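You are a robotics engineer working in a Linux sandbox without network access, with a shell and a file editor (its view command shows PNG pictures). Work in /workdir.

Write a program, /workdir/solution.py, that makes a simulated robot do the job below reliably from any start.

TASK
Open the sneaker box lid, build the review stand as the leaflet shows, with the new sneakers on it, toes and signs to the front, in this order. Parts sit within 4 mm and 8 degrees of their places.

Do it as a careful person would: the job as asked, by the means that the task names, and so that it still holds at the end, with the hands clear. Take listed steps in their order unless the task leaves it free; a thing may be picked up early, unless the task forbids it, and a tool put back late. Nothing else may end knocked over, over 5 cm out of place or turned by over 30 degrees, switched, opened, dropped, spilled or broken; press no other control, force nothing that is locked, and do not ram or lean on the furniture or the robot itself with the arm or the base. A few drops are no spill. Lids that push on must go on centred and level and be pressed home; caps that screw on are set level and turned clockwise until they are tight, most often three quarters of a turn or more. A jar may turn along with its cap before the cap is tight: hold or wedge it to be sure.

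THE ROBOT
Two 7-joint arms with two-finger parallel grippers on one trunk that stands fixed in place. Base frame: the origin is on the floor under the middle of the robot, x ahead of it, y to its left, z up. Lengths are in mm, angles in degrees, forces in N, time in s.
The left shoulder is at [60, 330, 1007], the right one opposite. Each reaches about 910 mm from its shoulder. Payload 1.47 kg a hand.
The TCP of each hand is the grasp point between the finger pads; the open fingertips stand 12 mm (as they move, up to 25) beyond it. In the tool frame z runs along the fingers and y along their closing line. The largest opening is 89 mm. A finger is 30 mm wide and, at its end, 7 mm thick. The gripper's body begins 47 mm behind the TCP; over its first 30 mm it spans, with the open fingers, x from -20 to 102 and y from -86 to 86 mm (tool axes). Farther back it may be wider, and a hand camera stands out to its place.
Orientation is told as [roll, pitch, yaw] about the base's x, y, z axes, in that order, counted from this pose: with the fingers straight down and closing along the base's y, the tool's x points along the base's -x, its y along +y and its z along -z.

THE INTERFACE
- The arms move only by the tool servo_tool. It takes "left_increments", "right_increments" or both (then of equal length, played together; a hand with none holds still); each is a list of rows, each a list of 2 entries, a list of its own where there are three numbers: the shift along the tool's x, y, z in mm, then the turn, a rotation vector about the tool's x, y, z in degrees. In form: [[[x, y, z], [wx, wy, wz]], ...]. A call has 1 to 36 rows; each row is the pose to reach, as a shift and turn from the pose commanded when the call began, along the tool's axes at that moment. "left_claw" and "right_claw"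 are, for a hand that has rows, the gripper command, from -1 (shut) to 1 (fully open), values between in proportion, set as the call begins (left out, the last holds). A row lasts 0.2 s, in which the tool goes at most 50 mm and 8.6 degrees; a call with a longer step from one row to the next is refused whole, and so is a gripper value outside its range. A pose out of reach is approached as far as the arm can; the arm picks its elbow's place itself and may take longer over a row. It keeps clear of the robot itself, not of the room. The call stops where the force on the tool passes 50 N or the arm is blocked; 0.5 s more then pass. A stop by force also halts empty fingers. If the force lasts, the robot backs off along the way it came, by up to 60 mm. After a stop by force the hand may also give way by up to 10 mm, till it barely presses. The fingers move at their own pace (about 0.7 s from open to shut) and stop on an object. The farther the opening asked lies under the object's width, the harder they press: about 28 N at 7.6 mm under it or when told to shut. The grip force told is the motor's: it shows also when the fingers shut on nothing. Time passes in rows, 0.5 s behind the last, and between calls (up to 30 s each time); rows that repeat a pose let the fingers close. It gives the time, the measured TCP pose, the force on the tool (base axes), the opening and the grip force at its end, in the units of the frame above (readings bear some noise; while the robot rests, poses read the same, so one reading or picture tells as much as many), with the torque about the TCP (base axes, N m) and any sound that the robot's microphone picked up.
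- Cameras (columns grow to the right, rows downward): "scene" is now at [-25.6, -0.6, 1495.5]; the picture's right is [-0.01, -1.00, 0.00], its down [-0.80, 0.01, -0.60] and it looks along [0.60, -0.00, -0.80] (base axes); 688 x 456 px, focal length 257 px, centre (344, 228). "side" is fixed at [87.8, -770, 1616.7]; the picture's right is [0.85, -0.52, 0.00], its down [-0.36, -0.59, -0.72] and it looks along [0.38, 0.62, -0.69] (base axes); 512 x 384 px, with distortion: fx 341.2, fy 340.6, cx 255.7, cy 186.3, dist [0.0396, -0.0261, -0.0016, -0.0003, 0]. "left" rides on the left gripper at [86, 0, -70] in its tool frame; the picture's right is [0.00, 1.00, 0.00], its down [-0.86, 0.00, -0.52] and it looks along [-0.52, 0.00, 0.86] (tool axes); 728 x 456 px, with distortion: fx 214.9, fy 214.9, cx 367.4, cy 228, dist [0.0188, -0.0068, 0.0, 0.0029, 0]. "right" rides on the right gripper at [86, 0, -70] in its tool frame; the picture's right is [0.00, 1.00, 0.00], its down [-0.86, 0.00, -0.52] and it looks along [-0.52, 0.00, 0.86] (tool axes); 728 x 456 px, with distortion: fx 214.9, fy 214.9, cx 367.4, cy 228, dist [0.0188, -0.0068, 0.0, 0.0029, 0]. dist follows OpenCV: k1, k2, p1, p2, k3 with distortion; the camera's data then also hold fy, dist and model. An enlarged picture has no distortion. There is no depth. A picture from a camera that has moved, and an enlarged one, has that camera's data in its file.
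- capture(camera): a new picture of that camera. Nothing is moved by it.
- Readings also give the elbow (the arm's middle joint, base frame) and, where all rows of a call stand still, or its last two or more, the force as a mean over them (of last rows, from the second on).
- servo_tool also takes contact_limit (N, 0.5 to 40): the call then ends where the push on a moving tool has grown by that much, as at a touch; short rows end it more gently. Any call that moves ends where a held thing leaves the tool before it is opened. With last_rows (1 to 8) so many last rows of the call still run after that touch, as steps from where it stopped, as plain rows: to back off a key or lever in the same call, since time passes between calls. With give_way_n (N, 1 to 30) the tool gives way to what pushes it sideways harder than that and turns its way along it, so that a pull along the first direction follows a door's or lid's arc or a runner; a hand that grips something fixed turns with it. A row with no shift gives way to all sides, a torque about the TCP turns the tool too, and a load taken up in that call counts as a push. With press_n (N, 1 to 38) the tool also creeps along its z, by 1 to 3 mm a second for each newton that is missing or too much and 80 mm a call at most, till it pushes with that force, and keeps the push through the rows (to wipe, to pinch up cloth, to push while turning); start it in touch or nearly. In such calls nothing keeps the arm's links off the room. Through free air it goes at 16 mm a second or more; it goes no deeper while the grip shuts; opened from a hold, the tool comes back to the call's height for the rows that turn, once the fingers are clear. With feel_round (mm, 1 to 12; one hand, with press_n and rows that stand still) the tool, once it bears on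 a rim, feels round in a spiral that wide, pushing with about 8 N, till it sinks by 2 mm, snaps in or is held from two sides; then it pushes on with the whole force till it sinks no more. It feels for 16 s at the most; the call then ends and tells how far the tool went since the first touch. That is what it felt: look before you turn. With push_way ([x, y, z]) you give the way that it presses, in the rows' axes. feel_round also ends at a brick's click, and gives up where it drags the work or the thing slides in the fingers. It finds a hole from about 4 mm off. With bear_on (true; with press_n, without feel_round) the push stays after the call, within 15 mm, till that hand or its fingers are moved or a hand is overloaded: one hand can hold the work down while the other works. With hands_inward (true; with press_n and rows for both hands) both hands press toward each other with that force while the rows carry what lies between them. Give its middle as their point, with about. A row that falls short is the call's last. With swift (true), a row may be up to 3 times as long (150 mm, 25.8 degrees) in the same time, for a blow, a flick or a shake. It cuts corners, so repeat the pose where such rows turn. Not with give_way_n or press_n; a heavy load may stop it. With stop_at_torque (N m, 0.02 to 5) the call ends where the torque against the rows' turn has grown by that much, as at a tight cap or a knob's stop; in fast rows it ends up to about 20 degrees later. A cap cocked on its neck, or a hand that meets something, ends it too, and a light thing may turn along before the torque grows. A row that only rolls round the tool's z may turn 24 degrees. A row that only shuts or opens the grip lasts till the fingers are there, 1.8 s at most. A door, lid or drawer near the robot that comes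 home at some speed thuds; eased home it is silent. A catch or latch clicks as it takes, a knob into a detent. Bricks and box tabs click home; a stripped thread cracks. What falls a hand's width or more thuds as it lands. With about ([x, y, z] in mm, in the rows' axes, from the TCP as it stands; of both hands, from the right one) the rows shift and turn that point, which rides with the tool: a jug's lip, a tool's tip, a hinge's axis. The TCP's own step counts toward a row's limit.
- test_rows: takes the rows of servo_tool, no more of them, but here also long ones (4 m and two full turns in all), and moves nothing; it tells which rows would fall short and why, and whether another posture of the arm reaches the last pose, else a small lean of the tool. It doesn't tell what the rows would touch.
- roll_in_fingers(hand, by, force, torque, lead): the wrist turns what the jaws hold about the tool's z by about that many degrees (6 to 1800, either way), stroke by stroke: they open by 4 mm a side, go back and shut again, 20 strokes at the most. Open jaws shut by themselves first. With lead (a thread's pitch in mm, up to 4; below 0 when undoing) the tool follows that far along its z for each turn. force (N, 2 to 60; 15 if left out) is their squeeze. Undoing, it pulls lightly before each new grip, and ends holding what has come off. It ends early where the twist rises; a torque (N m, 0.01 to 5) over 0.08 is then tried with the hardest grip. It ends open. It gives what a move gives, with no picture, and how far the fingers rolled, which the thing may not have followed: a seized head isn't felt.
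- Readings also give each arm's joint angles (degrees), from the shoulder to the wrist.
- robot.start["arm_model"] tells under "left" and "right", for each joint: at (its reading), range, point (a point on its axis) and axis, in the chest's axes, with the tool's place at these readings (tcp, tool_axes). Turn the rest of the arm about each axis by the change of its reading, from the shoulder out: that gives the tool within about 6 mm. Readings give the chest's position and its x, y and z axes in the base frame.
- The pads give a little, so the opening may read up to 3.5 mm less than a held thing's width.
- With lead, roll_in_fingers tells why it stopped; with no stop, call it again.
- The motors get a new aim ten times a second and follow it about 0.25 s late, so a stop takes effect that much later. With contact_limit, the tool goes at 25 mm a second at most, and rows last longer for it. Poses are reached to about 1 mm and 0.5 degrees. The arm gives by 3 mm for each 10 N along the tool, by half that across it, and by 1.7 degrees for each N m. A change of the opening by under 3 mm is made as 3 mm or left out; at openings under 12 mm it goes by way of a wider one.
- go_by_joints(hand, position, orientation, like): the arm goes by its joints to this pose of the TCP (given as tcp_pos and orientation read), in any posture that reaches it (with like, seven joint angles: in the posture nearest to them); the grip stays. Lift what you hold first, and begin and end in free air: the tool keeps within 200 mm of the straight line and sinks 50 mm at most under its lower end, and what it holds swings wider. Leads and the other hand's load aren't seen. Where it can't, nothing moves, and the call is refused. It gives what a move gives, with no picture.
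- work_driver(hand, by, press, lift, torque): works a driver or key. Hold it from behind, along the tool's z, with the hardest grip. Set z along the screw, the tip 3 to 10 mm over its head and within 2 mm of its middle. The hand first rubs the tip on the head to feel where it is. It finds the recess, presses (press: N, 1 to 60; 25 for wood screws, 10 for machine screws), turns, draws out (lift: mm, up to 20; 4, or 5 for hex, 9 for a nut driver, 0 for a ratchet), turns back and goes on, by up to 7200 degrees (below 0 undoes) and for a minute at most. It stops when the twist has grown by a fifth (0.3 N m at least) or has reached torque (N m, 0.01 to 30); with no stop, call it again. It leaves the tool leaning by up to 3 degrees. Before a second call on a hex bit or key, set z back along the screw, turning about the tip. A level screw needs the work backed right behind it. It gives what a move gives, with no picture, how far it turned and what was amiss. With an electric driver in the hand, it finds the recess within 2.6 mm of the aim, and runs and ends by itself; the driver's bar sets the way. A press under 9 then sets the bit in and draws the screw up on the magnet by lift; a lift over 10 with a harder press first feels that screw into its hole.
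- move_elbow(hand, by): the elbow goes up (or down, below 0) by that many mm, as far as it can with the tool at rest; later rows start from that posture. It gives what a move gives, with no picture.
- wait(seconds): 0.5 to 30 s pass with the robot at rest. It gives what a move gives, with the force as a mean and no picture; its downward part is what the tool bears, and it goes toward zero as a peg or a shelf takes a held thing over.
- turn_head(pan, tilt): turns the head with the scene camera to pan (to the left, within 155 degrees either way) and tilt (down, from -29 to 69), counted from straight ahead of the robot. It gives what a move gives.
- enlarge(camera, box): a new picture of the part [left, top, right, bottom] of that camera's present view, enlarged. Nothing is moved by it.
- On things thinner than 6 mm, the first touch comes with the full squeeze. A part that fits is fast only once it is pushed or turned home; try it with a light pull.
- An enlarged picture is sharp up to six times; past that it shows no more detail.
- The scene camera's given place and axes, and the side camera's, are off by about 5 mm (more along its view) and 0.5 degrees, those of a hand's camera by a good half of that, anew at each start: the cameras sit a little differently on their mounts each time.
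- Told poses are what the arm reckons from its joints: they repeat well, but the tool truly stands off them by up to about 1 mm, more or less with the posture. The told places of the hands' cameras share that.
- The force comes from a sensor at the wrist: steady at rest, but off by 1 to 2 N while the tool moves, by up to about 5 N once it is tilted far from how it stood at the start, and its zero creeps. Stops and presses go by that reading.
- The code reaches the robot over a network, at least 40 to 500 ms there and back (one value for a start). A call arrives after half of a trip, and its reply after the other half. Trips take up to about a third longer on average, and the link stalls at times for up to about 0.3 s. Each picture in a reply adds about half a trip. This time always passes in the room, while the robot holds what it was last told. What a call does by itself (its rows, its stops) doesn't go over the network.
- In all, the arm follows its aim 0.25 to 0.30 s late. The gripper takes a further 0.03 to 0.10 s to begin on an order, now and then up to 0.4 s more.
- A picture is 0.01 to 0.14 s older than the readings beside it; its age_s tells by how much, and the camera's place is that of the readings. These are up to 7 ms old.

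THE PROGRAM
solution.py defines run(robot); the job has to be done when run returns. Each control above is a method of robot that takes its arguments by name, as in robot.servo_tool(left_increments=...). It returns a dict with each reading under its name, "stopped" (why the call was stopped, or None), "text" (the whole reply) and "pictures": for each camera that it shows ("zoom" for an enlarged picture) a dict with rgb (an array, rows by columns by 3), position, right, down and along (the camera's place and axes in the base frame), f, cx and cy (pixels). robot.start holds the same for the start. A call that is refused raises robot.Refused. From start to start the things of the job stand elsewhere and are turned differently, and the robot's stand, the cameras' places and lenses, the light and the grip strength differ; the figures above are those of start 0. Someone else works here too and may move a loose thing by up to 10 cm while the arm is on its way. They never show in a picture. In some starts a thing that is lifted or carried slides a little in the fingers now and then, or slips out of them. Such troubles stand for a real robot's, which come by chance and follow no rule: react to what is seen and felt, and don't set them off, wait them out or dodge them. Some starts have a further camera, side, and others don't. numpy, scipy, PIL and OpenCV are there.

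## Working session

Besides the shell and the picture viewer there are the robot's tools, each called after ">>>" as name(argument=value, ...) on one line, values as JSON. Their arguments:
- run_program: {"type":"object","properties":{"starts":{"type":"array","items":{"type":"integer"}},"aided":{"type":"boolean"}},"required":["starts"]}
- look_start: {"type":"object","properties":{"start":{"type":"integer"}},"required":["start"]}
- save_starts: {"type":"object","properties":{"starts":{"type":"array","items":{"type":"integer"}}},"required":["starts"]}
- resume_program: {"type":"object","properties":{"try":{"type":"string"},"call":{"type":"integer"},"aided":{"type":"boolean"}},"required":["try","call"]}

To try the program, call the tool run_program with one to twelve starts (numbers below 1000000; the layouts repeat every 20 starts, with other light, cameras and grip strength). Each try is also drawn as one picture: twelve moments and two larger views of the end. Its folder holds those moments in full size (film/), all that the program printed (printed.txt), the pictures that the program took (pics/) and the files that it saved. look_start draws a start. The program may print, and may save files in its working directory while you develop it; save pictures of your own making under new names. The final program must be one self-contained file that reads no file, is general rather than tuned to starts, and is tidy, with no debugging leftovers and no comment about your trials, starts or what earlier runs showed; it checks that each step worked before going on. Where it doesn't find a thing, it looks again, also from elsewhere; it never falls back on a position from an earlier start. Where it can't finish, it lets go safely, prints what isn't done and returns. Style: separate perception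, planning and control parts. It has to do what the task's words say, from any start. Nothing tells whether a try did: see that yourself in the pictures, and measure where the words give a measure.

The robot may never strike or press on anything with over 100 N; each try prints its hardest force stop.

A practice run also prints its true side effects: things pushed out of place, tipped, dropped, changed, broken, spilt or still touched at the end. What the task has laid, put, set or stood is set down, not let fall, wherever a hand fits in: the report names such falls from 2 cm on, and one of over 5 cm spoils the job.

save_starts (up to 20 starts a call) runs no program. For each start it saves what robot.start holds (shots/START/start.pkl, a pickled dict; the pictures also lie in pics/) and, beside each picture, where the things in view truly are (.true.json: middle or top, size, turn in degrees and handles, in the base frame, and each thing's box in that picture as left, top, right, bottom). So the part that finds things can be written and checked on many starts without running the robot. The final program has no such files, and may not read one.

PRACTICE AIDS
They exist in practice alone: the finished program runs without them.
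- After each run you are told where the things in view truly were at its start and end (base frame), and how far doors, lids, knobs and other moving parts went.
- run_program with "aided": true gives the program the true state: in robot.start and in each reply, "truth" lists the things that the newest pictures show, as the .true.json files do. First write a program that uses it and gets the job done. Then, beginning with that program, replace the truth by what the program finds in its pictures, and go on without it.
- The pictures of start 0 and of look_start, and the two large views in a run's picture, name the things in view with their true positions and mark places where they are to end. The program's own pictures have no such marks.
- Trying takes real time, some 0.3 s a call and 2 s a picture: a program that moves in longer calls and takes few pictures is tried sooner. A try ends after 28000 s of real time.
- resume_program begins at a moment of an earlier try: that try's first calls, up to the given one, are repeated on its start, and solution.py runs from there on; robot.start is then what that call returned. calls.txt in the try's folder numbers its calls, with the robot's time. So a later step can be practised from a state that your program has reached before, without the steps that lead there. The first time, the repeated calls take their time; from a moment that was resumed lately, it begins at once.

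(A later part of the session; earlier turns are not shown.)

```bash
cd /workdir && cat src/h_job.py
```

```text
# ======================================================================================
# The job: looking about
# ======================================================================================

class Scout:
    """Moves the cameras about to find things and to measure them."""

    ANGLES = ((-60, 15), (60, 15), (0, 40), (-90, 35), (90, 35), (0, 10))
    WORKSPACE = np.array([620.0, 0, 750])
    ZONES = ((50, -310, 0), (50, 30, 0), (50, 370, 0))
    PLAIN, PROVEN = 0.62, 0.55

    def __init__(self, eyes, world, planner, body):
        self.eyes, self.world, self.planner, self.body = eyes, world, planner, body

    def nearer_side(self, target):
        laden = [side for side, hand in self.body.hands.items() if hand.load]
        return laden[0] if laden else "left" if target[1] > 120 else "right"

    def view_from(self, side, target, distance, angles, half):
        hand = self.body.hands[side]
        gap = None if hand.load else FULL_GAP
        tool = self.planner.viewpoint(side, target, distance, *angles, hand.points(gap))
        if tool is not None:
            self.body.go(side, tool, gap)
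        return self.eyes.look(side, target, half)

    def rounds(self, target, half, side=None):
        """Yields views of a place, the head's and two of a hand's, and each time one from another angle."""
        side, views = side or self.nearer_side(target), []
        for angles in self.ANGLES:
            views = views[-1:] + [self.view_from(side, target, max(1.5 * half, 300), angles, half)]
            if len(views) == 2:
                yield views + [self.eyes.look("scene", target, half)]

    def find_fixture(self, kind, views, spots, height, headings, least):
        """The pose of a large thing: from the views at hand, or else from the hands' cameras as well."""
        places = np.c_[spots, np.full(len(spots), height)]
        for views in itertools.chain([views], self.rounds(self.WORKSPACE, 420)):
            fits = [fit for fit in self.world.fits(views, kind, places, [np.eye(4)], headings) if fit.score > least]
            if fits:
                return max(fits, key=lambda fit: fit.score * fit.count ** 0.5).frame
        raise Hopeless(f"the {kind.name} is not to be seen")

    def calibrate(self, side):
        """Measures the base and the mount of a hand's camera together, starting from what each view tells alone."""
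        base, mounts = self.world.of(BASE)[0], self.eyes.mounts
        for twist in (75, 60, 90):
            mounts.pop(side, None)
            views, spots = [], []
            for angles in ((twist, 5), (0, 15), (-twist, 5)):
                views.append(self.view_from(side, apply(base.frame, BASE_TOP * EZ), 320, angles, 200))
                self.world.track(views[-1:], base, 120)
                spots.append(base.frame[:2, 3])
            slopes = np.vstack([np.c_[np.eye(2), -view.told[:2, :2]] for view in views])
            spot, offset = np.linalg.lstsq(slopes, np.ravel(spots), rcond=0.05)[0].reshape(2, 2)
            starts = [(pose((*spot, BOARD_TOP), base.frame[:3, :3]), pose((*share * offset, depth)))
                      for share in (0, 1) for depth in (-5, 0, 5)]
            fit = fit_mount(views, BASE, self.world.screens(base), FLAT, starts)
            if fit.score > self.world.SURE:
                base.move(fit.frame)
                return views
        raise Hopeless("the base can't be measured")

    def measure_fixtures(self, hand_views, head_views):
        """Measures the work board by a hand's views, the head's camera by the board and the base, and then the rest."""
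        world, mounts = self.world, self.eyes.mounts
        ground = [thing for thing in world.things if thing.kind in GROUND]
        base, box, leaflet = (world.of(kind)[0] for kind in (BASE, BOX, LEAFLET))
        board = fit_about(hand_views, BOARD, ground[0].frame, world.screens(*ground), 7).frame
        for thing in ground:
            thing.frame = board
        both = Kind("base and board", joined([(BASE.shape, base.frame), (BOARD.shape, board)]))
        starts = [(np.eye(4), mount @ pose(rotation=rz(roll))) for mount in (np.eye(4), mounts.get("scene", np.eye(4)))
                  for roll in (-0.6, 0, 0.6)]
        fit_mount(head_views, both, world.screens(base, *ground), FIXED, starts)
        world.track(head_views[:1], box, 30)
        leaflet.frame = fit_about(hand_views + head_views[:1], LEAFLET, leaflet.frame, world.screens(leaflet), 14).frame

    def survey(self):
        world, mounts = self.world, self.eyes.mounts
        self.eyes.face(self.WORKSPACE)
        wide, spots = self.eyes.look("scene", self.WORKSPACE, 420), grid(range(330, 1001, 8), range(-450, 601, 8))
        for kind, height, headings in ((BOX, BOARD_TOP, range(-40, 41, 5)), (BASE, BOARD_TOP, None), (LEAFLET, BOARD_TOP - 6, range(-30, 31, 3))):
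            world.add(kind, self.find_fixture(kind, [wide], spots, height, headings, 0.35))
        base = world.of(BASE)[0]
        rough = base.frame
        views = self.calibrate("right")
        if apart(rough, base.frame)[0] < 40:
            mounts["scene"] = inverse(wide.told) @ base.frame @ inverse(rough) @ wide.frame
        spots = base.frame[:2, 3] + grid(range(-150, 151, 5), range(-330, 331, 5))
        board = self.find_fixture(BOARD, [wide], spots, BOARD_TOP, np.arange(-15, 15.1, 1), 0.2)
        for kind in GROUND:
            world.add(kind, board)
        for k, round_views in enumerate(self.rounds(apply(board, self.ZONES[0]), 260, "right")):
            if k == 0:
                self.measure_fixtures(views + round_views[:2], [wide, round_views[-1]])
                board = world.of(MAT)[0].frame
            places = world.floor(apply(board, grid(range(-180, 290, 3), range(-620, -40, 3), [0]))[:, :2])
            for kind, count in PARTS.items():
                if len(world.of(kind)) < count:
                    rests, tipping = kind.rests[:None if k else 2 if kind is SHORT_POST else 1], kind in (HEEL_REST, TOE_REST)
                    self.collect(round_views, kind, count, world.fits(round_views, kind, places, rests, tipping=tipping), tipping)
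            if k == 2 or all(len(world.of(kind)) == count for kind, count in PARTS.items()):
                break
        for kind, count in PARTS.items():
            self.search_table(kind, count)
        self.calibrate("left")

    def collect(self, views, kind, count, fits, tipping):
        """Adds the parts that fit a round of views, up to the count; tells whether it is reached.

        What isn't plain to see has to bear a closer look.
        """
        world = self.world
        for fit in fits[:count + 3]:
            if len(world.of(kind)) < count and fit.score > world.FAINT and world.is_free(kind, fit.frame):
                closer = views
                if fit.score < self.PLAIN:
                    closer = views[:1] + self.glance(views[1].camera, apply(fit.frame, kind.shape.middle), kind.shape.radius + 25)
                    fit = world.settle(closer, kind, fit.frame, tipping=tipping).loosened()
                if fit.score > self.PROVEN and world.is_free(kind, fit.frame):
                    world.add(kind, facing(closer, kind, fit.frame, world.screens()))
        return len(world.of(kind)) == count

    def search(self, kind, count, centre, span):
        """Looks about a place from several angles for parts that lie or lean there in any way."""
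        places = self.world.floor(centre[:2] + grid(*[np.arange(-span, span + 1, 3)] * 2))
        rounds = itertools.islice(self.rounds(centre + 0.3 * kind.shape.radius * EZ, span + 0.8 * kind.shape.radius), 3)
        return len(places) > 0 and any(self.collect(views, kind, count, self.world.fallen_fits(views, kind, places), True) for views in rounds)

    def search_table(self, kind, count):
        """Looks over the table, zone by zone, until the world holds as many of the kind as the count."""
        centres = apply(self.world.of(MAT)[0].frame, self.ZONES)
        if len(self.world.of(kind)) < count and not any(self.search(kind, count, centre, 270) for centre in centres):
            raise Hopeless(f"a {kind.name} is not to be seen")

    def recover(self, thing):
        """Finds a part that is no longer where it was, or whose floor has been moved."""
        world, kind = self.world, thing.kind
        for floor in world.of(BASE) + world.of(OPEN_BOX):
            if clearance(thing.middle[None], [floor], 100) < 100:
                self.relocate(floor)
        world.remove(thing)
        count = len(world.of(kind)) + 1
        if not self.search(kind, count, thing.middle, 130):
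            self.search_table(kind, count)
        thing.frame = world.things.pop().frame
        world.things.append(thing)

    def relocate(self, thing):
        """Measures a large thing from above, and looks for it nearby if it has been moved."""
        if not any(self.world.track(views, thing, 130) for views in self.rounds(thing.middle, 250)):
            raise Hopeless(f"the {thing.kind.name} is not to be seen")

    def glance(self, side, target, half):
        """Views of a place by a hand, from where it stands, and by the head."""
        return [self.eyes.look(camera, target, half) for camera in (side, "scene")]

    def on_base(self, views):
        """Measures the base by the hand's views and ties the head's view, the last, to it; tells whether it was seen."""
        base = self.world.of(BASE)[0]
        return any([self.world.confirm(views[:-1], base), self.world.tie(views[-1], base)])


# ======================================================================================
# The job: its steps
# ======================================================================================

class Job:
    """Placed holds the parts by their steps, and lost those that have to be found again."""

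    TRIES, STROKES, HOVER = 12, 8, 34

    def __init__(self, robot):
        link = Link(robot)
        self.hands = {side: Hand(link, side) for side in SIDES}
        self.world = World()
        self.planner = Planner({side: hand.arm for side, hand in self.hands.items()}, self.world)
        self.body = Body(self.hands, self.planner)
        self.eyes = Eyes(link, self.hands)
        self.scout = Scout(self.eyes, self.world, self.planner, self.body)
        self.placed, self.lost = {}, []
        self.tries = collections.Counter()
        self.opened = self.to_review = False

    @property
    def base(self):
        return self.world.of(BASE)[0]

    def tasks(self):
        """What is still to do, the most pressing first, each with an action that brings it nearer."""
        for hand in self.hands.values():
            if hand.load:
                yield f"set down the {hand.load.kind.name}", functools.partial(self.free, hand)
        if self.lost:
            yield f"find the {self.lost[-1].kind.name}", self.find_lost
        if not self.opened:
            yield "open the lid", self.open_lid
        if self.to_review:
            yield "look the stand over", self.review
        steering = "turn the base to the front"
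        has_handle = STEPS[0] in self.placed and not any(step.kind in SHOES for step in self.placed)
        if has_handle and self.tries[steering] < self.STROKES and self.planner.base_way(self.base):
            yield steering, self.face_front
        for step in STEPS:
            if step not in self.placed:
                yield f"place the {step.name}", functools.partial(self.mount, step)

    def run(self):
        for hand in self.hands.values():
            hand.unwind()
        self.scout.survey()
        while task := next(self.tasks(), None):
            name, action = task
            self.tries[name] += 1
            if self.tries[name] > self.TRIES:
                raise Hopeless(f"could not {name}")
            try:
                action()
            except Trouble as trouble:
                print(f"trying to {name}: {trouble}")

    def undone(self):
        askew = self.placed and abs(wrap(heading(self.base.frame) - heading(self.world.of(MAT)[0].frame))) > 20
        return (["the lid"] * (not self.opened) + ["turning the stand to the front"] * bool(askew)
                + [f"the {step.name}" for step in STEPS if step not in self.placed])

    def finish(self):
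        """Leaves both hands empty and out of the way."""
        for hand in self.hands.values():
            with contextlib.suppress(Trouble):
                if hand.load:
                    self.free(hand)
            with contextlib.suppress(Trouble):
                if hand.load:
                    hand.slide(raised(hand.frame, -300), 5, contact_limit=5)
                    self.release(hand)
        with contextlib.suppress(Trouble):
            if self.planner.working:
                self.body.park(self.planner.working)

    def free(self, hand):
        """Notes a load that has slipped out, or sets down one that is still held."""
        if hand.grips(hand.grasp.width):
            hand.slide(raised(hand.frame, 30), 8)
            held = Move(0, hand.load, hand.side, hand.grasp.at(inverse(hand.hold)))
            move = self.planner.set_aside([held], self.world.things)
            self.stage(hand, move.place if move else hand.load.frame)
        else:
            thing = hand.let_go()
            thing.frame = raised(thing.frame, BOARD_TOP - thing.corners[:, 2].min())
            self.world.things.append(thing)
            self.lost.append(thing)
            self.to_review = bool(self.placed)
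            hand.slide(raised(hand.frame, 60), 15)

    def find_lost(self):
        self.scout.recover(self.lost[-1])
        self.lost.pop()

    def open_lid(self):
        """Leads the lid over its hinge; it counts as open once both sneakers are seen in the box."""
        if self.world.of(BOX):
            box = self.world.of(BOX)[0]
            self.scout.relocate(box)
            side, path = self.planner.lid_stroke(box)
            hand, planned = self.body.go(side, path[0], LID_GAP, path[1:]), box.frame
            self.world.track([self.eyes.look("scene", box.middle, 260)], box, 110)
            if apart(planned, box.frame)[0] > 8:
                return
            stopped = hand.play(evenly([hand.frame] + path[:3], 5) + evenly(path[2:], 20))
            hand.slide(raised(hand.frame, 150) if not stopped else hand.frame @ pose(-60 * EZ))
            box.kind, box.riders = OPEN_BOX, [self.world.add(LID, box.frame @ pose(HINGE, rx(-LID_OPEN)))]
        box, most = self.world.of(OPEN_BOX)[0], 0
        for views in itertools.islice(self.scout.rounds(box.middle, 220), 3):
            self.world.track(views, box, 110)
            places = self.world.floor(apply(box.frame, grid(range(-30, 31, 3), range(-90, 91, 3), [0]))[:, :2])
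            most = max(most, self.world.find_pair(views, places))
            if most == 2:
                box.riders += [self.world.of(kind)[0] for kind in SHOES]
                self.opened = True
                return
        if not most:
            self.world.remove(box.riders[0])
            box.kind = BOX

    def face_front(self):
        """One stroke that turns or draws the base, with the score plate as its handle."""
        base, plate = self.base, self.placed[STEPS[0]]
        way = self.planner.base_way(base)
        pick, count = self.planner.base_stroke(base, plate, way)
        if pick is None:
            raise Trouble("no hand can lead the base")
        grip, planned = inverse(base.frame) @ raised(plate.frame @ pick.grasp.tool, 2), base.frame
        hand = self.body.go(pick.side, pick.grasp.hover(plate, plate.frame @ pick.grasp.tool), pick.grasp.opening)
        if self.world.track([self.eyes.look(pick.side, plate.middle, 130)], base) and apart(planned, base.frame)[0] < 6:
            self.grab(hand, pick)
            hand.play([frame @ grip for frame in way[:count]])
            hand.set_gap(pick.grasp.opening)
            base.move(laid(hand.frame @ inverse(grip), planned))
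            hand.slide(raised(hand.frame, 70))
        self.scout.relocate(base)

    def seat_of(self, step):
        """A step's place: on the base, or on top of its post as that truly stands."""
        seat = self.base.frame @ step.seat
        if len(step.under) == 1:
            post = self.placed[step.under[0]]
            seat[:2, 3] = apply(post.frame, post.kind.shape.high[2] * EZ)[:2]
        return seat

    def mount(self, step):
        """Makes one move toward getting a part into the step's seat."""
        loose = self.world.others(*self.placed.values())
        choices = [thing for thing in loose if thing.kind is step.kind]
        if any(self.accept(step, thing) for thing in choices):
            return
        move, direct = self.planner.next_move(choices, self.seat_of(step), [thing for thing in loose if thing.kind in PARTS])
        if move is None:
            self.planner.banned.clear()
            self.lost += choices
            raise Trouble("no grasp fits")
        twin, tool = inverse(self.seat_of(step)) @ (move.onward or move).place, move.thing.frame @ move.grasp.tool
        try:
            hand = self.take(move)
            if hand and move.onward:
                hand = self.hand_over(hand, move)
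            if hand and direct:
                self.insert(hand, step, twin)
                self.check(hand, step, move.thing)
            elif hand:
                self.stage(hand, move.place)
        except Trouble:
            self.planner.banned.append((move.side, tool))
            raise

    def grab(self, hand, move):
        tool = move.thing.frame @ move.grasp.tool
        try:
            hand.pinch(move.grasp.backed_off(tool, 40), tool, move.grasp.width)
        except Trouble:
            self.lost.append(move.thing)
            hand.set_gap(move.grasp.opening)
            hand.slide(move.grasp.hover(move.thing, tool), 10)
            raise

    def take(self, move):
        """Picks a part up after a last look; gives the hand, or nothing if the part wasn't where it was planned for."""
        thing, planned = move.thing, move.thing.frame
        tool = planned @ move.grasp.tool
        hand = self.body.go(move.side, move.grasp.hover(thing, tool), move.grasp.opening, [tool])
        if not self.world.track([self.eyes.look(move.side, thing.middle, thing.kind.shape.radius + 35)], thing, least=0.48):
            self.lost.append(thing)
            raise Trouble(f"the {thing.kind.name} is not seen where it was")
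        if np.any(np.array(apart(planned, thing.frame)) > (6, 8)):
            return None
        self.grab(hand, move)
        self.world.remove(thing)
        hand.take_on(thing, move.grasp)
        hand.lift()
        return hand

    def hand_over(self, giver, move):
        """Holds the load out and lets the other hand take it; gives that hand."""
        taker, kind = self.hands[move.onward.side], giver.load.kind
        self.body.go(giver.side, move.place @ move.grasp.tool)
        self.measure_hold(giver, self.scout.glance(giver.side, apply(move.place, kind.shape.middle), kind.shape.radius + 50))
        if room_between(giver.grasp.at(inverse(giver.hold)), move.onward.grasp) < 1.5:
            raise Trouble("it leaves the other hand no room")
        self.body.pass_on(giver, taker, move.onward.grasp)
        return taker

    def measure_hold(self, hand, views):
        kind = hand.load.kind
        for view in views:
            view.own = [screen for screen in view.own if screen[0] is not kind.shape]
        hold = self.world.fit_held(views, kind, hand.frame, hand.grasp)
        if hold is not None:
            hand.hold = inverse(hand.frame) @ facing(views, kind, hand.frame @ hold, self.world.screens(), 0.25)
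            if apart(hold, hand.hold)[1] > 90:
                hand.grasp = hand.grasp.at(inverse(hand.hold) @ hold @ hand.grasp.tool)
                raise Trouble("its print shows that it is held the wrong way round")

    def insert(self, hand, step, twin):
        """Brings the load over its seat, measures both there, and sets it in."""
        def goal():
            return self.seat_of(step) @ twin @ inverse(hand.hold)

        for attempt in range(4):
            aim = goal()
            self.body.go(hand.side, raised(aim, step.depth + self.HOVER), onward=[aim])
            views = self.scout.glance(hand.side, self.seat_of(step)[:3, 3] + 30 * EZ, 150)
            if not self.scout.on_base(views) and attempt == 0:
                self.scout.relocate(self.base)
                continue
            if len(step.under) == 1:
                self.track_step(views, step.under[0], self.placed[step.under[0]])
            self.measure_hold(hand, views)
            if np.any(np.array(apart(raised(aim, min(goal()[2, 3] - aim[2, 3], 0)), goal())) > (8, 8)):
                continue
            if step.kind in SHOES:
                short = shifted(goal(), -6 * self.base.frame[:3, 0])
                hand.travel(evenly([hand.frame, raised(short, step.depth + 10)], 8))
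                hand.slide(raised(short, 5), 4, contact_limit=4)
            if hand.let_down(goal(), 0 if step.kind in SHOES else step.depth):
                self.release(hand)
                self.tries[step] += 1
                return
            self.scout.relocate(self.base)
        raise Trouble("it does not go in")

    def stage(self, hand, place):
        """Sets the load down where it can wait."""
        goal = place @ inverse(hand.hold)
        in_rack = clearance(apply(place, hand.load.kind.skin), self.world.of(RACK)) < -3
        depth = in_rack * (HOLDER_DEPTH if hand.load.kind is PLATE else HOLE_DEPTH)
        self.body.go(hand.side, raised(goal, depth + self.HOVER), onward=[goal])
        self.measure_hold(hand, self.scout.glance(hand.side, place[:3, 3] + 30 * EZ, 120))
        if not hand.let_down(place @ inverse(hand.hold), depth):
            raise Trouble("it does not come to stand")
        thing = hand.load
        self.release(hand)
        thing.frame = laid(thing.frame, place)

    def release(self, hand):
        thing = hand.let_go()
        self.world.things.append(thing)
        hand.slide(hand.grasp.hover(thing, hand.frame), 10)

    def track_step(self, views, step, thing):
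        return self.world.track_seated(views, thing, self.seat_of(step), step.play)

    def check(self, hand, step, thing):
        """Measures a part that has been set in: at a glance where that will do, and else from further angles."""
        half = max(thing.kind.shape.radius + 50, 130)
        glances = [] if step.kind in SHOES else [self.scout.glance(hand.side, thing.middle, half)]
        seen = False
        for views in itertools.chain(glances, itertools.islice(self.scout.rounds(thing.middle, half, hand.side), 2)):
            self.scout.on_base(views)
            if self.track_step(views, step, thing):
                if self.accept(step, thing):
                    return
                if seen:
                    break
                seen = True
        if not seen:
            self.lost.append(thing)
        raise Trouble("it is not seen to sit right")

    def sits(self, step, thing):
        """The part's pose, turned to the twin that matches the step's seat, if it is near enough to that seat."""
        seat = self.seat_of(step)
        frame = min((thing.frame @ twin for twin in thing.kind.twins), key=lambda option: apart(option, seat)[1])
        shift = frame[:3, 3] - seat[:3, 3]
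        allowed = min(2.4 + 0.3 * self.tries[step], 3.8) if step.kind in SHOES else 5
        return frame if np.hypot(*shift[:2]) < allowed and abs(shift[2]) < 4 and apart(frame, seat)[1] < 5 else None

    def accept(self, step, thing):
        """Counts a part as placed if it is known to sit in the step's seat."""
        frame = self.sits(step, thing)
        if frame is not None:
            thing.frame, self.placed[step] = frame, thing
            self.base.riders.append(thing)
            self.planner.banned.clear()
            self.to_review = self.to_review or len(self.placed) == len(STEPS)
        return frame is not None

    def review(self):
        """Looks at the parts that bear no others; one that has left its place counts as loose again."""
        doubted = [step for step in self.placed if not any(step in other.under for other in self.placed)]
        for views in itertools.islice(self.scout.rounds(apply(self.base.frame, 110 * EZ), 230), 4):
            self.scout.on_base(views)
            doubted = [step for step in doubted if not self.track_step(views, step, self.placed[step])
                       or apart(self.placed[step].frame, self.seat_of(step))[0] > (4 if step.kind in SHOES else 5)]
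            if not doubted:
                break
        for step in doubted:
            self.lost.append(self.placed.pop(step))
            self.base.riders.remove(self.lost[-1])
        self.to_review = bool(doubted and self.placed)


def run(robot):
    job = Job(robot)
    try:
        job.run()
    except (Trouble, Hopeless) as trouble:
        print("given up:", trouble)
    job.finish()
    left = job.undone()
    print("not done: " + ", ".join(left) if left else "done: the box is open and the stand is built")
```

```bash
cd /workdir && cat src/d_search.py
```

```text
# ======================================================================================
# Perception: the search for things, and what is known of them
# ======================================================================================

class Evidence:
    """What a view tells at a coarse grain: edges by their direction, and likeness to a kind's colours.

    What the robot or a known thing covers, and what lies outside the picture, tells nothing.
    """

    WAYS, UNKNOWN = 12, 0.3

    def __init__(self, view, kind, place, grain, known):
        self.view, self.kind = view, kind
        self.shrink = min(1.0, 2.5 / (grain * view.scale(place)))
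        self.grain = max(grain * view.scale(place) * self.shrink, 1.5)
        level = cv2.resize(view.level, None, fx=self.shrink, fy=self.shrink, interpolation=cv2.INTER_AREA)
        self.size = np.array(level.shape[1::-1])
        covered = self.covered(known)
        edges = self.edges(level, covered)
        tints = np.array([likeness(level, colours) for colours in [kind.colours] + [colours for colours, _ in kind.patches]])
        edges[:, covered], tints[:, covered] = np.maximum(edges[:, covered], self.UNKNOWN), 0.6
        self.layers = np.concatenate([edges, tints, 0.5 + 0 * tints[:1]])
        self.busy = np.maximum(edges.max(0), covered)

    def pixels(self, points):
        return (self.view.project(points) + 0.5) * self.shrink - 0.5

    def covered(self, known):
        mask = np.zeros(self.size[::-1], np.uint8)
        for shape, frame in [(thing.kind.shape, thing.frame) for thing in known if thing.kind not in BELOW] + self.view.own:
            for corners in filter(len, (self.view.in_front(apply(frame, solid.corners)) for solid in shape.solids)):
                cv2.fillConvexPoly(mask, cv2.convexHull(self.pixels(corners).astype(np.int32)), 1)
        for thing in known:
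            if thing.kind in BELOW:
                shape = thing.kind.shape
                shown = self.view.shows(apply(thing.frame, shape.points))
                ends = [self.pixels(apply(thing.frame, (shape.points + side * shape.ways)[shown])) for side in (-4, 4)]
                cv2.polylines(mask, list(np.stack(ends, 1).round().astype(np.int32)), False, 1)
        mask = cv2.dilate(mask, np.ones((int(self.grain) + 2,) * 2, np.uint8))
        mask[[0, -1]] = mask[:, [0, -1]] = 1
        return mask > 0

    def edges(self, level, covered):
        slope_x, slope_y = (cv2.Sobel(level, cv2.CV_32F, *order, scale=0.125) for order in ((1, 0), (0, 1)))
        plain, crossed = (slope_x ** 2 - slope_y ** 2).sum(-1), 2 * (slope_x * slope_y).sum(-1)
        strength, angle = np.hypot(plain, crossed) ** 0.5, np.arctan2(crossed, plain) / 2
        here = np.stack(np.meshgrid(*(np.arange(count) for count in self.size)), -1)
        step = np.stack([np.cos(angle), np.sin(angle)], -1)
        crest = strength >= np.maximum(self.view.read(strength, here + step), self.view.read(strength, here - step))
        strength = (crest & ~covered) * strength ** 3 / (strength ** 3 + (1.5 * Trace.FAINT) ** 3)
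        disc = cv2.getStructuringElement(cv2.MORPH_ELLIPSE, (2 * round(0.8 * self.grain) + 1,) * 2)
        layers = np.array([cv2.GaussianBlur(cv2.dilate(strength * np.cos(angle - k * np.pi / self.WAYS) ** 12, disc),
                                            (0, 0), 0.4 * self.grain) for k in range(self.WAYS)])
        return np.maximum(layers - 0.7 * layers.min(0), 0)

    def values(self, layer, x, y, z):
        """The layers' values at points in the camera's frame."""
        scale = np.float32(self.view.focal * self.shrink) / np.maximum(z, 1)
        column, row = (np.clip(across * scale + np.float32((centre + 0.5) * self.shrink), 0, size - 1).astype(np.int32)
                       for across, centre, size in zip((x, y), self.view.centre, self.size))
        return self.layers.ravel()[(layer * self.size[1] + row) * self.size[0] + column]

    def lookup(self, layer, places, offsets):
        """The layers' values at the offsets from each place."""
        frame = self.view.frame
        return self.values(layer, *(((places - frame[:3, 3]) @ frame[:3, :3]).astype(np.float32).T[:, :, None]
                                    + (offsets @ frame[:3, :3]).astype(np.float32).T[:, None]))

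    def layer_of(self, run_x, run_y):
        return np.round(np.arctan2(run_x, -run_y) * self.WAYS / np.pi).astype(np.int32) % self.WAYS

    def promising(self, middles):
        """Which middles of a thing have edges and the right colour nearby, or can't be seen."""
        span = 2 * int(0.4 * self.kind.shape.radius * self.view.scale(middles.mean(0)) * self.shrink) + 3
        tint, busy = cv2.blur(self.layers[self.WAYS], (span // 2 + 1,) * 2), cv2.dilate(self.busy, np.ones((span, span)))
        column, row = np.clip(self.pixels(middles).round(), 0, self.size - 1).astype(int).T
        return (tint[row, column] > 0.25) & (busy[row, column] > 0.4)

    def merits(self, middles, rotations):
        """For poses of any sort, each given by its middle and its rotation: edge support and colour."""
        frame = self.view.frame
        turns, centres = (frame[:3, :3].T @ rotations).astype(np.float32), ((middles - frame[:3, 3]) @ frame[:3, :3]).astype(np.float32)
        outlooks = np.argmin((centres[:, None] @ turns)[:, 0] @ OUTLOOKS.T, axis=1)
        points, ways, faces = ((turns @ table[outlooks].transpose(0, 2, 1)).transpose(1, 0, 2) for table in self.kind.aspects[:3])
        points, faces = points + centres.T[:, :, None], faces + centres.T[:, :, None]
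        layers = self.layer_of(*(ways[:2] * points[2] - ways[2] * points[:2]))
        patches = self.WAYS + 1 + self.kind.aspects[3][outlooks].astype(np.int32)
        return self.values(layers, *points).mean(1), self.values(patches, *faces).mean(1)

    def votes(self, places, frame):
        """For the shape, posed by the frame over each place: edge support, its weight, and colour."""
        shape, there = self.kind.shape, shifted(frame, places.mean(0))
        eye = apply(inverse(there), self.view.eye)
        points, ways = shape.lines_from(eye, 150)
        runs = self.view.project(apply(there, points + ways)) - self.view.project(apply(there, points))
        lengths = np.linalg.norm(runs, axis=1) / self.view.scale(there[:3, 3])
        skin = self.kind.skin[::len(self.kind.skin) // 60 + 1]
        inner = shape.middle + 0.85 * (skin[~shape.blocks(eye, skin, -shape.sunk)] - shape.middle)
        return (self.lookup(self.layer_of(*runs.T), places, apply(frame, points)) @ lengths, lengths.sum(),
                self.lookup(self.WAYS, places, apply(frame, inner)).mean(1))


def search(evidence, kind, places, rest, headings):
    """The likeliest poses of a thing that rests in this way on one of the places, with their scores."""
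    if kind is not BOARD:
        places = places[np.mean([one.promising(places + apply(rest, kind.shape.middle)) for one in evidence], axis=0) > 0.7]
    tiles = np.unique(places[:, :2] // max(120, 2 * kind.shape.radius), axis=0, return_inverse=True)[1].ravel()
    found = []
    for tile in (places[tiles == k] for k in set(tiles)):
        for frame in (pose(rotation=rz(angle)) @ rest for angle in headings):
            support, weight, tint = (np.sum(column, axis=0) for column in zip(*(one.votes(tile, frame) for one in evidence)))
            scores = support / (weight + 1) * np.minimum(0.2 + tint / len(evidence), 1)
            for _ in range(3):
                found.append((scores.max(), shifted(frame, tile[scores.argmax()])))
                scores[np.linalg.norm(tile - tile[scores.argmax()], axis=1) < 0.5 * kind.shape.radius] = 0
    return found


class Swarm:
    """The search for a thing that may lie in any way: many random poses, each a middle and a rotation,
    climb toward what the views show in ever smaller steps, and the weaker ones drop out."""

    COUNTS = (1600, 1100, 800, 550, 400, 300, 200, 150, 100, 100, 80, 60)

    def __init__(self, views, kind, things, place):
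        self.kind, self.things, self.dice = kind, things, np.random.default_rng(0)
        lasting, grain = [thing for thing in things if thing.kind in BELOW], 2.5 + kind.shape.radius / 17
        self.coarse, self.fine = ([Evidence(view, kind, place, share * grain, lasting) for view in views] for share in (1, 0.55))

    @staticmethod
    def merits(evidence, middles, rotations):
        edges, tints = np.mean([one.merits(middles, rotations) for one in evidence], axis=0)
        return (edges + 0.15) * (tints + 0.2)

    def faults(self, middles, rotations):
        """How far the poses are from just touching other things: sunk into them, or afloat."""
        skin = self.kind.skin[::len(self.kind.skin) // 50 + 1] - self.kind.shape.middle
        points = middles[:, None] + skin @ rotations.transpose(0, 2, 1)
        gaps = distances(points.reshape(-1, 3), self.things, 40).reshape(len(middles), -1)
        return 0.05 * np.maximum(-gaps - 4, 0).mean(1) + 0.006 * np.maximum(gaps.min(1) - 12, 0)

    def scatter(self, places):
        """The best of many random poses over the places."""
        shape = self.kind.shape
        step, low, high = max(4, shape.radius / 12), places.min(0), places.max(0) + 200 * EZ
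        middles = grid(*(np.arange(start, end, step) for start, end in zip(low, high)))
        middles = middles[np.mean([one.promising(middles) for one in self.coarse], axis=0) > 0.7]
        gaps = distances(np.vstack([middles, low]), self.things, shape.radius)[:-1]
        middles = np.vstack([middles[(gaps > 0.3 * (shape.high - shape.low).min()) & (gaps < 0.8 * shape.radius)], low])
        middles = middles[self.dice.integers(len(middles), size=(np.clip(len(middles) // 1500, 25, 80), 10000))]
        rotations = Rotation.random(middles.size // 3, self.dice).as_matrix().reshape(len(middles), -1, 3, 3)
        scores = np.concatenate([self.merits(self.coarse, *batch) for batch in zip(middles, rotations)])
        best = np.argsort(-scores)[:8000]
        return middles.reshape(-1, 3)[best], rotations.reshape(-1, 3, 3)[best], scores[best]

    def climb(self, evidence, middles, rotations, size):
        """Each pose, or the best of some random ones near it."""
        shape, tries = self.kind.shape, min(16000 // len(middles), 80)
        steps = size * self.dice.normal(size=(len(middles), tries, 6)) * self.dice.random((len(middles), tries, 1))
        steps[:, 0] = 0
        middles = (middles[:, None] + (12 + 0.12 * shape.radius) * steps[..., :3]).reshape(-1, 3)
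        twists = Rotation.from_rotvec((16 * shape.radius / shape.girths * steps[..., 3:]).reshape(-1, 3), degrees=True)
        rotations = np.repeat(rotations, tries, axis=0) @ twists.as_matrix()
        scores = self.merits(evidence, middles, rotations)
        best = scores.reshape(-1, tries).argmax(1) + tries * np.arange(len(steps))
        return middles[best], rotations[best], scores[best]

    def search(self, places):
        """The likeliest poses over the places, the best first."""
        middles, rotations, scores = self.scatter(places)
        for k, count in enumerate(self.COUNTS):
            keep = np.argsort(self.faults(middles, rotations) - scores)[:count]
            if k > 2:
                marks = np.c_[middles[keep] / self.kind.shape.radius, 0.5 * rotations[keep].reshape(-1, 9)]
                keep = keep[~np.tril(np.linalg.norm(marks[:, None] - marks, axis=2) < 0.15, -1).any(1)]
            middles, rotations, scores = self.climb(self.coarse if k < 6 else self.fine, middles[keep], rotations[keep], 0.85 ** k)
        return [pose(middles[k], rotations[k]) @ pose(-self.kind.shape.middle)
                for k in np.argsort(self.faults(middles, rotations) - scores)]

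    def allows(self, frame):
        return self.faults(apply(frame, self.kind.shape.middle)[None], frame[None, :3, :3])[0] < 0.03


def ink_seen(views, kind, frame, screens):
    """Above zero where the views show print on the kind's patch of ink, below zero where they show none."""
    points, total = apply(frame, kind.ink), 0.0
    for view in views:
        facing = unit(view.eye - points[0]) @ -frame[:3, 0]
        shown = points[view.shows(points, screens)]
        if facing > 0.2 and len(shown) > len(points) / 2:
            brightness = view.read(view.level, view.project(shown)[None])[0, :, 1]
            total += facing * (min(np.ptp(np.percentile(brightness, [12, 85])), 0.7) - 0.3)
    return total


def facing(views, kind, frame, screens, loyalty=0.0):
    """Of the poses with the same outline, the one whose print lies where the views show it."""
    if kind.ink is None:
        return frame
    merits = [ink_seen(views, kind, frame @ like, screens) - loyalty * (k > 0) for k, like in enumerate(kind.likes)]
    return frame @ kind.likes[np.argmax(merits)]


BELOW = (TABLE, CLUTTER, MAT, RACK, BASE, OPEN_BOX)


class World:
    """The things that have been found, and where they are."""

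    SURE, LEAST, FAINT = 0.6, 0.42, 0.35

    def __init__(self, things=()):
        self.things = list(things)

    def add(self, kind, frame):
        self.things.append(Thing(kind, frame))
        return self.things[-1]

    def remove(self, thing):
        self.things = self.others(thing)
        for carrier in self.things:
            carrier.riders = [rider for rider in carrier.riders if rider is not thing]

    def of(self, kind):
        return [thing for thing in self.things if thing.kind is kind]

    def others(self, *skipped):
        return [thing for thing in self.things if thing not in skipped]

    def screens(self, *skipped):
        return [(thing.kind.shape, thing.frame) for thing in self.others(*skipped)
                if thing.kind not in (TABLE, CLUTTER, MAT)]

    def floor(self, spots):
        """The spots, each lifted to the top that a thing would stand on there."""
        places = np.c_[spots, np.full(len(spots), np.nan)]
        for thing in self.things:
            if thing.kind in FLOORS:
                slab = thing.kind.shape.solids[0]
                top = thing.frame[2, 3] + slab.corners[:, 2].max()
                over = slab.distance(apply(inverse(thing.frame), np.c_[spots, np.full(len(spots), top - 1)])) < 0
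                places[over, 2] = np.fmax(places[over, 2], top)
        return places[~np.isnan(places[:, 2])]

    def bears(self, kind, frame):
        """Whether one level top lies under all of a thing in this pose."""
        corners = apply(frame, kind.shape.corners)
        under = self.floor(corners[:, :2])
        return len(under) == len(corners) and np.all(np.abs(under[:, 2] - corners[:, 2].min()) < 1)

    def candidates(self, views, kind, places, grain, rests, headings=None):
        """The best few poses of a search that differ from each other."""
        evidence = [Evidence(view, kind, places.mean(0), grain, self.things) for view in views]
        found = []
        for rest in rests:
            upright = [same for same in kind.twins + kind.likes[1:] if np.allclose(rest[2, :3] @ same[:3, :3], rest[2, :3])]
            reach = np.linalg.norm(apply(rest, kind.shape.corners)[:, :2], axis=1).max()
            span = 360 / len(upright)
            turns = np.linspace(0, span, int(span / min(np.degrees(1.8 * grain / reach), 15)) + 1, endpoint=False)
            found += search(evidence, kind, places, rest, turns if headings is None else headings)
        return self.distinct(kind, [frame for _, frame in sorted(found, key=lambda pair: -pair[0])[:300]], 4 * grain, 25)

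    def distinct(self, kind, frames, distance, angle):
        """The first few of the poses that differ from each other."""
        chosen = []
        for frame in frames:
            if len(chosen) < 16 and not any(self.alike(kind, frame, other, distance, angle) for other in chosen):
                chosen.append(frame)
        return chosen

    @staticmethod
    def alike(kind, first, second, distance, angle):
        centre = pose(kind.shape.middle)
        return any(np.all(np.array(apart(first @ twin @ centre, second @ centre)) < (distance, angle))
                   for twin in kind.twins)

    def settle(self, views, kind, frame, skipped=(), reach=4.0, tipping=False):
        """The best pose near a guess: as it rests there or, where the pictures differ, tipped."""
        screens = self.screens(*skipped)
        best = best_fit(fit_kind(views, kind, frame, screens, FLAT, width) for width in (reach, 1.8))
        if not tipping or best.score > self.SURE + 0.05:
            return best

        def lowest(frame):
            return apply(frame, kind.shape.corners)[:, 2].min()

        corners = apply(best.frame, kind.shape.corners)
        axes = np.linalg.svd((corners - corners.mean(0)) * [1, 1, 0], full_matrices=False)[2][:2]
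        starts = [best.frame] + [turned(best.frame, turn(angle * axis), corners.mean(0)) for angle in (6, -6, 14, -14) for axis in axes]
        fits = [fit_kind(views, kind, raised(start, lowest(frame) - lowest(start)), screens, TIPPED, reach + 1.5) for start in starts]
        return plainer_fit(best, best_fit([best] + [fit for fit in fits if lowest(fit.frame) > lowest(frame) - 4]))

    def is_free(self, kind, frame):
        """Whether no known part lies where this one would."""
        core = kind.shape.middle + 0.6 * (kind.skin - kind.shape.middle)
        parts = [thing for thing in self.things if thing.kind.grips and not (thing.kind in BARS and kind in SOCKETED)]
        return clearance(apply(frame, core[kind.shape.distance(core) < 0]), parts, 1) > 0

    def homes(self, kind):
        """The poses in which the rack can hold a part."""
        return [rack.frame @ pose((*spot, 0)) @ like for rack in self.of(RACK) for spot in HOMES.get(kind, ()) for like in kind.likes]

    def fits(self, views, kind, places, rests, headings=None, tipping=False):
        """The fits of a search that differ from each other, the best first."""
        grain = float(np.clip(kind.shape.radius / 28, 3, 7))
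        starts = self.candidates(views, kind, places, grain, rests, headings)[:16 if kind in PARTS else 4] + self.homes(kind)
        return self.ranked(kind, [self.settle(views, kind, frame, reach=grain + 1, tipping=tipping and k < 4).loosened()
                                  for k, frame in enumerate(starts)])

    def ranked(self, kind, fits):
        fits = sorted(fits, key=lambda fit: -fit.score)
        return [fit for k, fit in enumerate(fits) if not any(self.alike(kind, fit.frame, other.frame, 6, 15) for other in fits[:k])]

    def fallen_fits(self, views, kind, places):
        """Fits of a part that may have come to rest in any way over the places, or in a seat; the best first."""
        seats = [self.of(BASE)[0].frame @ step.seat @ like for step in STEPS if step.kind is kind for like in kind.likes]
        fits = self.fits(views, kind, places, kind.rests) + [self.settle(views, kind, seat).loosened() for seat in seats]
        fits = [fit for fit in fits if self.is_free(kind, fit.frame)]
        if not any(fit.score > self.SURE + 0.15 for fit in fits):
            swarm = Swarm(views, kind, self.things, places.mean(0))
            for frame in self.distinct(kind, swarm.search(places), 6, 12):
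                fit = best_fit(fit_kind(views, kind, frame, self.screens(), TIPPED, reach) for reach in (3, 6)).loosened()
                fit.score -= 0.04
                fits += [fit] * bool(swarm.allows(fit.frame))
        return self.ranked(kind, fits)

    def find_pair(self, views, places):
        """Adds both sneakers, if the views show two, and tells the feet apart by their lines; gives how many show."""
        pair = []
        for fit in self.fits(views, SHOES[0], places, SHOES[0].rests[:1]):
            if len(pair) < 2 and fit.score > self.LEAST and all(apart(fit.frame, other)[0] > 60 for other in pair):
                pair.append(fit.frame)
        if len(pair) == 2:
            def merit(fits):
                as_worn = apply(inverse(fits[0].frame), fits[1].frame[:3, 3])[1] < 0
                return fits[0].score + fits[1].score + 0.04 * as_worn

            orders = [[self.settle(views, kind, frame) for kind, frame in zip(SHOES, order)] for order in (pair, pair[::-1])]
            for kind, fit in zip(SHOES, max(orders, key=merit)):
                self.add(kind, fit.frame)
        return len(pair)

    def fit_held(self, views, kind, tool, grasp):
        """A part's pose in the tool's frame, if it shows. It can slide down and swing between the pads; a sneaker also squashes."""
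        down, hold = unit(-tool[2, :3] * [1, 0, 1]), inverse(grasp.tool)
        pivot = pinched(kind, grasp.tool, grasp.width).mean(0)
        plumb = tool @ pose(pivot, np.c_[np.cross(EY, down), EY, down])
        slips = ([pose(slide * down) for slide in range(0, 31, 5)] + [pose(slide * EZ) for slide in (6, 12)]
                 + [turned(np.eye(4), ry(swing), pivot) for swing in (-19, -12, -6, 6, 12, 19)])

        def fit(spread, reach, start=np.eye(4)):
            return fit_kind(views, kind, tool @ start @ hold, self.screens(), spread, reach, basis=plumb)

        if kind in SHOES:
            squashes = [np.diag([1, share, 1, 1]) for share in (0.84, 0.855, 0.87, 0.885, 0.9, 0.93, 0.96, 1)]
            fits = {fit((3, 1.5, 3, 3, 5, 3), reach, squash): squash for squash in squashes for reach in (2, 5)}
            best = best_fit(fits)
            squash = fits[best]
            if best.score < self.SURE - 0.1:
                best = best_fit([best] + [fit((5, 1.5, 5, 3, 8, 3), 5, slip @ squash) for slip in slips])
            best.frame = best.frame @ inverse(hold) @ inverse(squash) @ hold
        else:
            fits = [fit((1.5, 0.3, 3, 0.3, 5, 0.3), reach, slip) for slip in slips for reach in (2, 4)]
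            for one in fits:
                slide = plumb[2, 3] - apply(one.frame @ grasp.tool, pivot)[2]
                one.score -= 0.001 * slide if slide > -3 else 0.1
            best = plainer_fit(fit((0.2, 0.1, 0.1, 0.1, 0.3, 0.1), 1.5), best_fit(fits))
        return inverse(tool) @ best.frame if best.score > self.FAINT else None

    def track(self, views, thing, span=0, least=LEAST):
        """Measures a thing anew on its level, and looks for it within the span if it isn't plainly there; tells whether it was seen."""
        kind = thing.kind
        best = self.settle(views, kind, thing.frame, [thing])
        if span and best.loosened().score < self.SURE:
            places = thing.frame[:3, 3] + grid(*[np.arange(-span, span + 1, kind.shape.radius / 35)] * 2, [0])
            rivals = World(self.others(thing, *thing.riders)).fits(views, kind, places, [np.eye(4)], heading(thing.frame) + np.arange(-40, 41, 4))
            best = plainer_fit(best.loosened(), best_fit([best] + rivals))
        if best.score > least:
            thing.move(best.frame)
        return best.score > least

    def confirm(self, views, thing):
        """Measures a large thing that should hardly have moved, and of which little may show; tells whether it was seen."""
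        best = fit_kind(views, thing.kind, thing.frame, self.screens(thing), NUDGED, 3)
        if best.count >= 100:
            best = plainer_fit(best, self.settle(views, thing.kind, thing.frame, [thing]))
        seen = best.count >= 40 and best.score > self.LEAST + 0.05
        if seen:
            thing.move(best.frame)
        return seen

    def track_seated(self, views, thing, seat, play):
        """Measures a part that should sit in a seat, within this play, or else stands proud of it; tells whether it was seen."""
        kind, screens = thing.kind, self.screens(thing)
        start = min((seat @ like for like in kind.likes), key=lambda option: apart(option, thing.frame)[1])
        seated = best_fit(fit_kind(views, kind, start, screens, play, reach, basis=seat) for reach in (2, 4))
        free = [fit_kind(views, kind, raised(start, height), screens, (5, 5, 5, 4, 4, 4), 4) for height in (8, 16)]
        proud = [fit for fit in free if apply(fit.frame, kind.shape.middle)[2] > apply(seat, kind.shape.middle)[2] + 6]
        best = plainer_fit(seated, best_fit([seated] + proud))
        if best.score > self.FAINT:
            thing.frame = facing(views, kind, best.frame, screens, 0.15)
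        return best.score > self.FAINT

    def tie(self, view, thing):
        """Corrects the camera of this one view by a thing whose pose is known; tells whether it shows there."""
        mounts, view.mounts = view.mounts, dict(view.mounts)
        fit = fit_kind([view], thing.kind, thing.frame, self.screens(thing), FIXED, 3, [view.camera])
        if fit.count < 25 or fit.score < self.LEAST:
            view.mounts = mounts
        return view.mounts is not mounts
```

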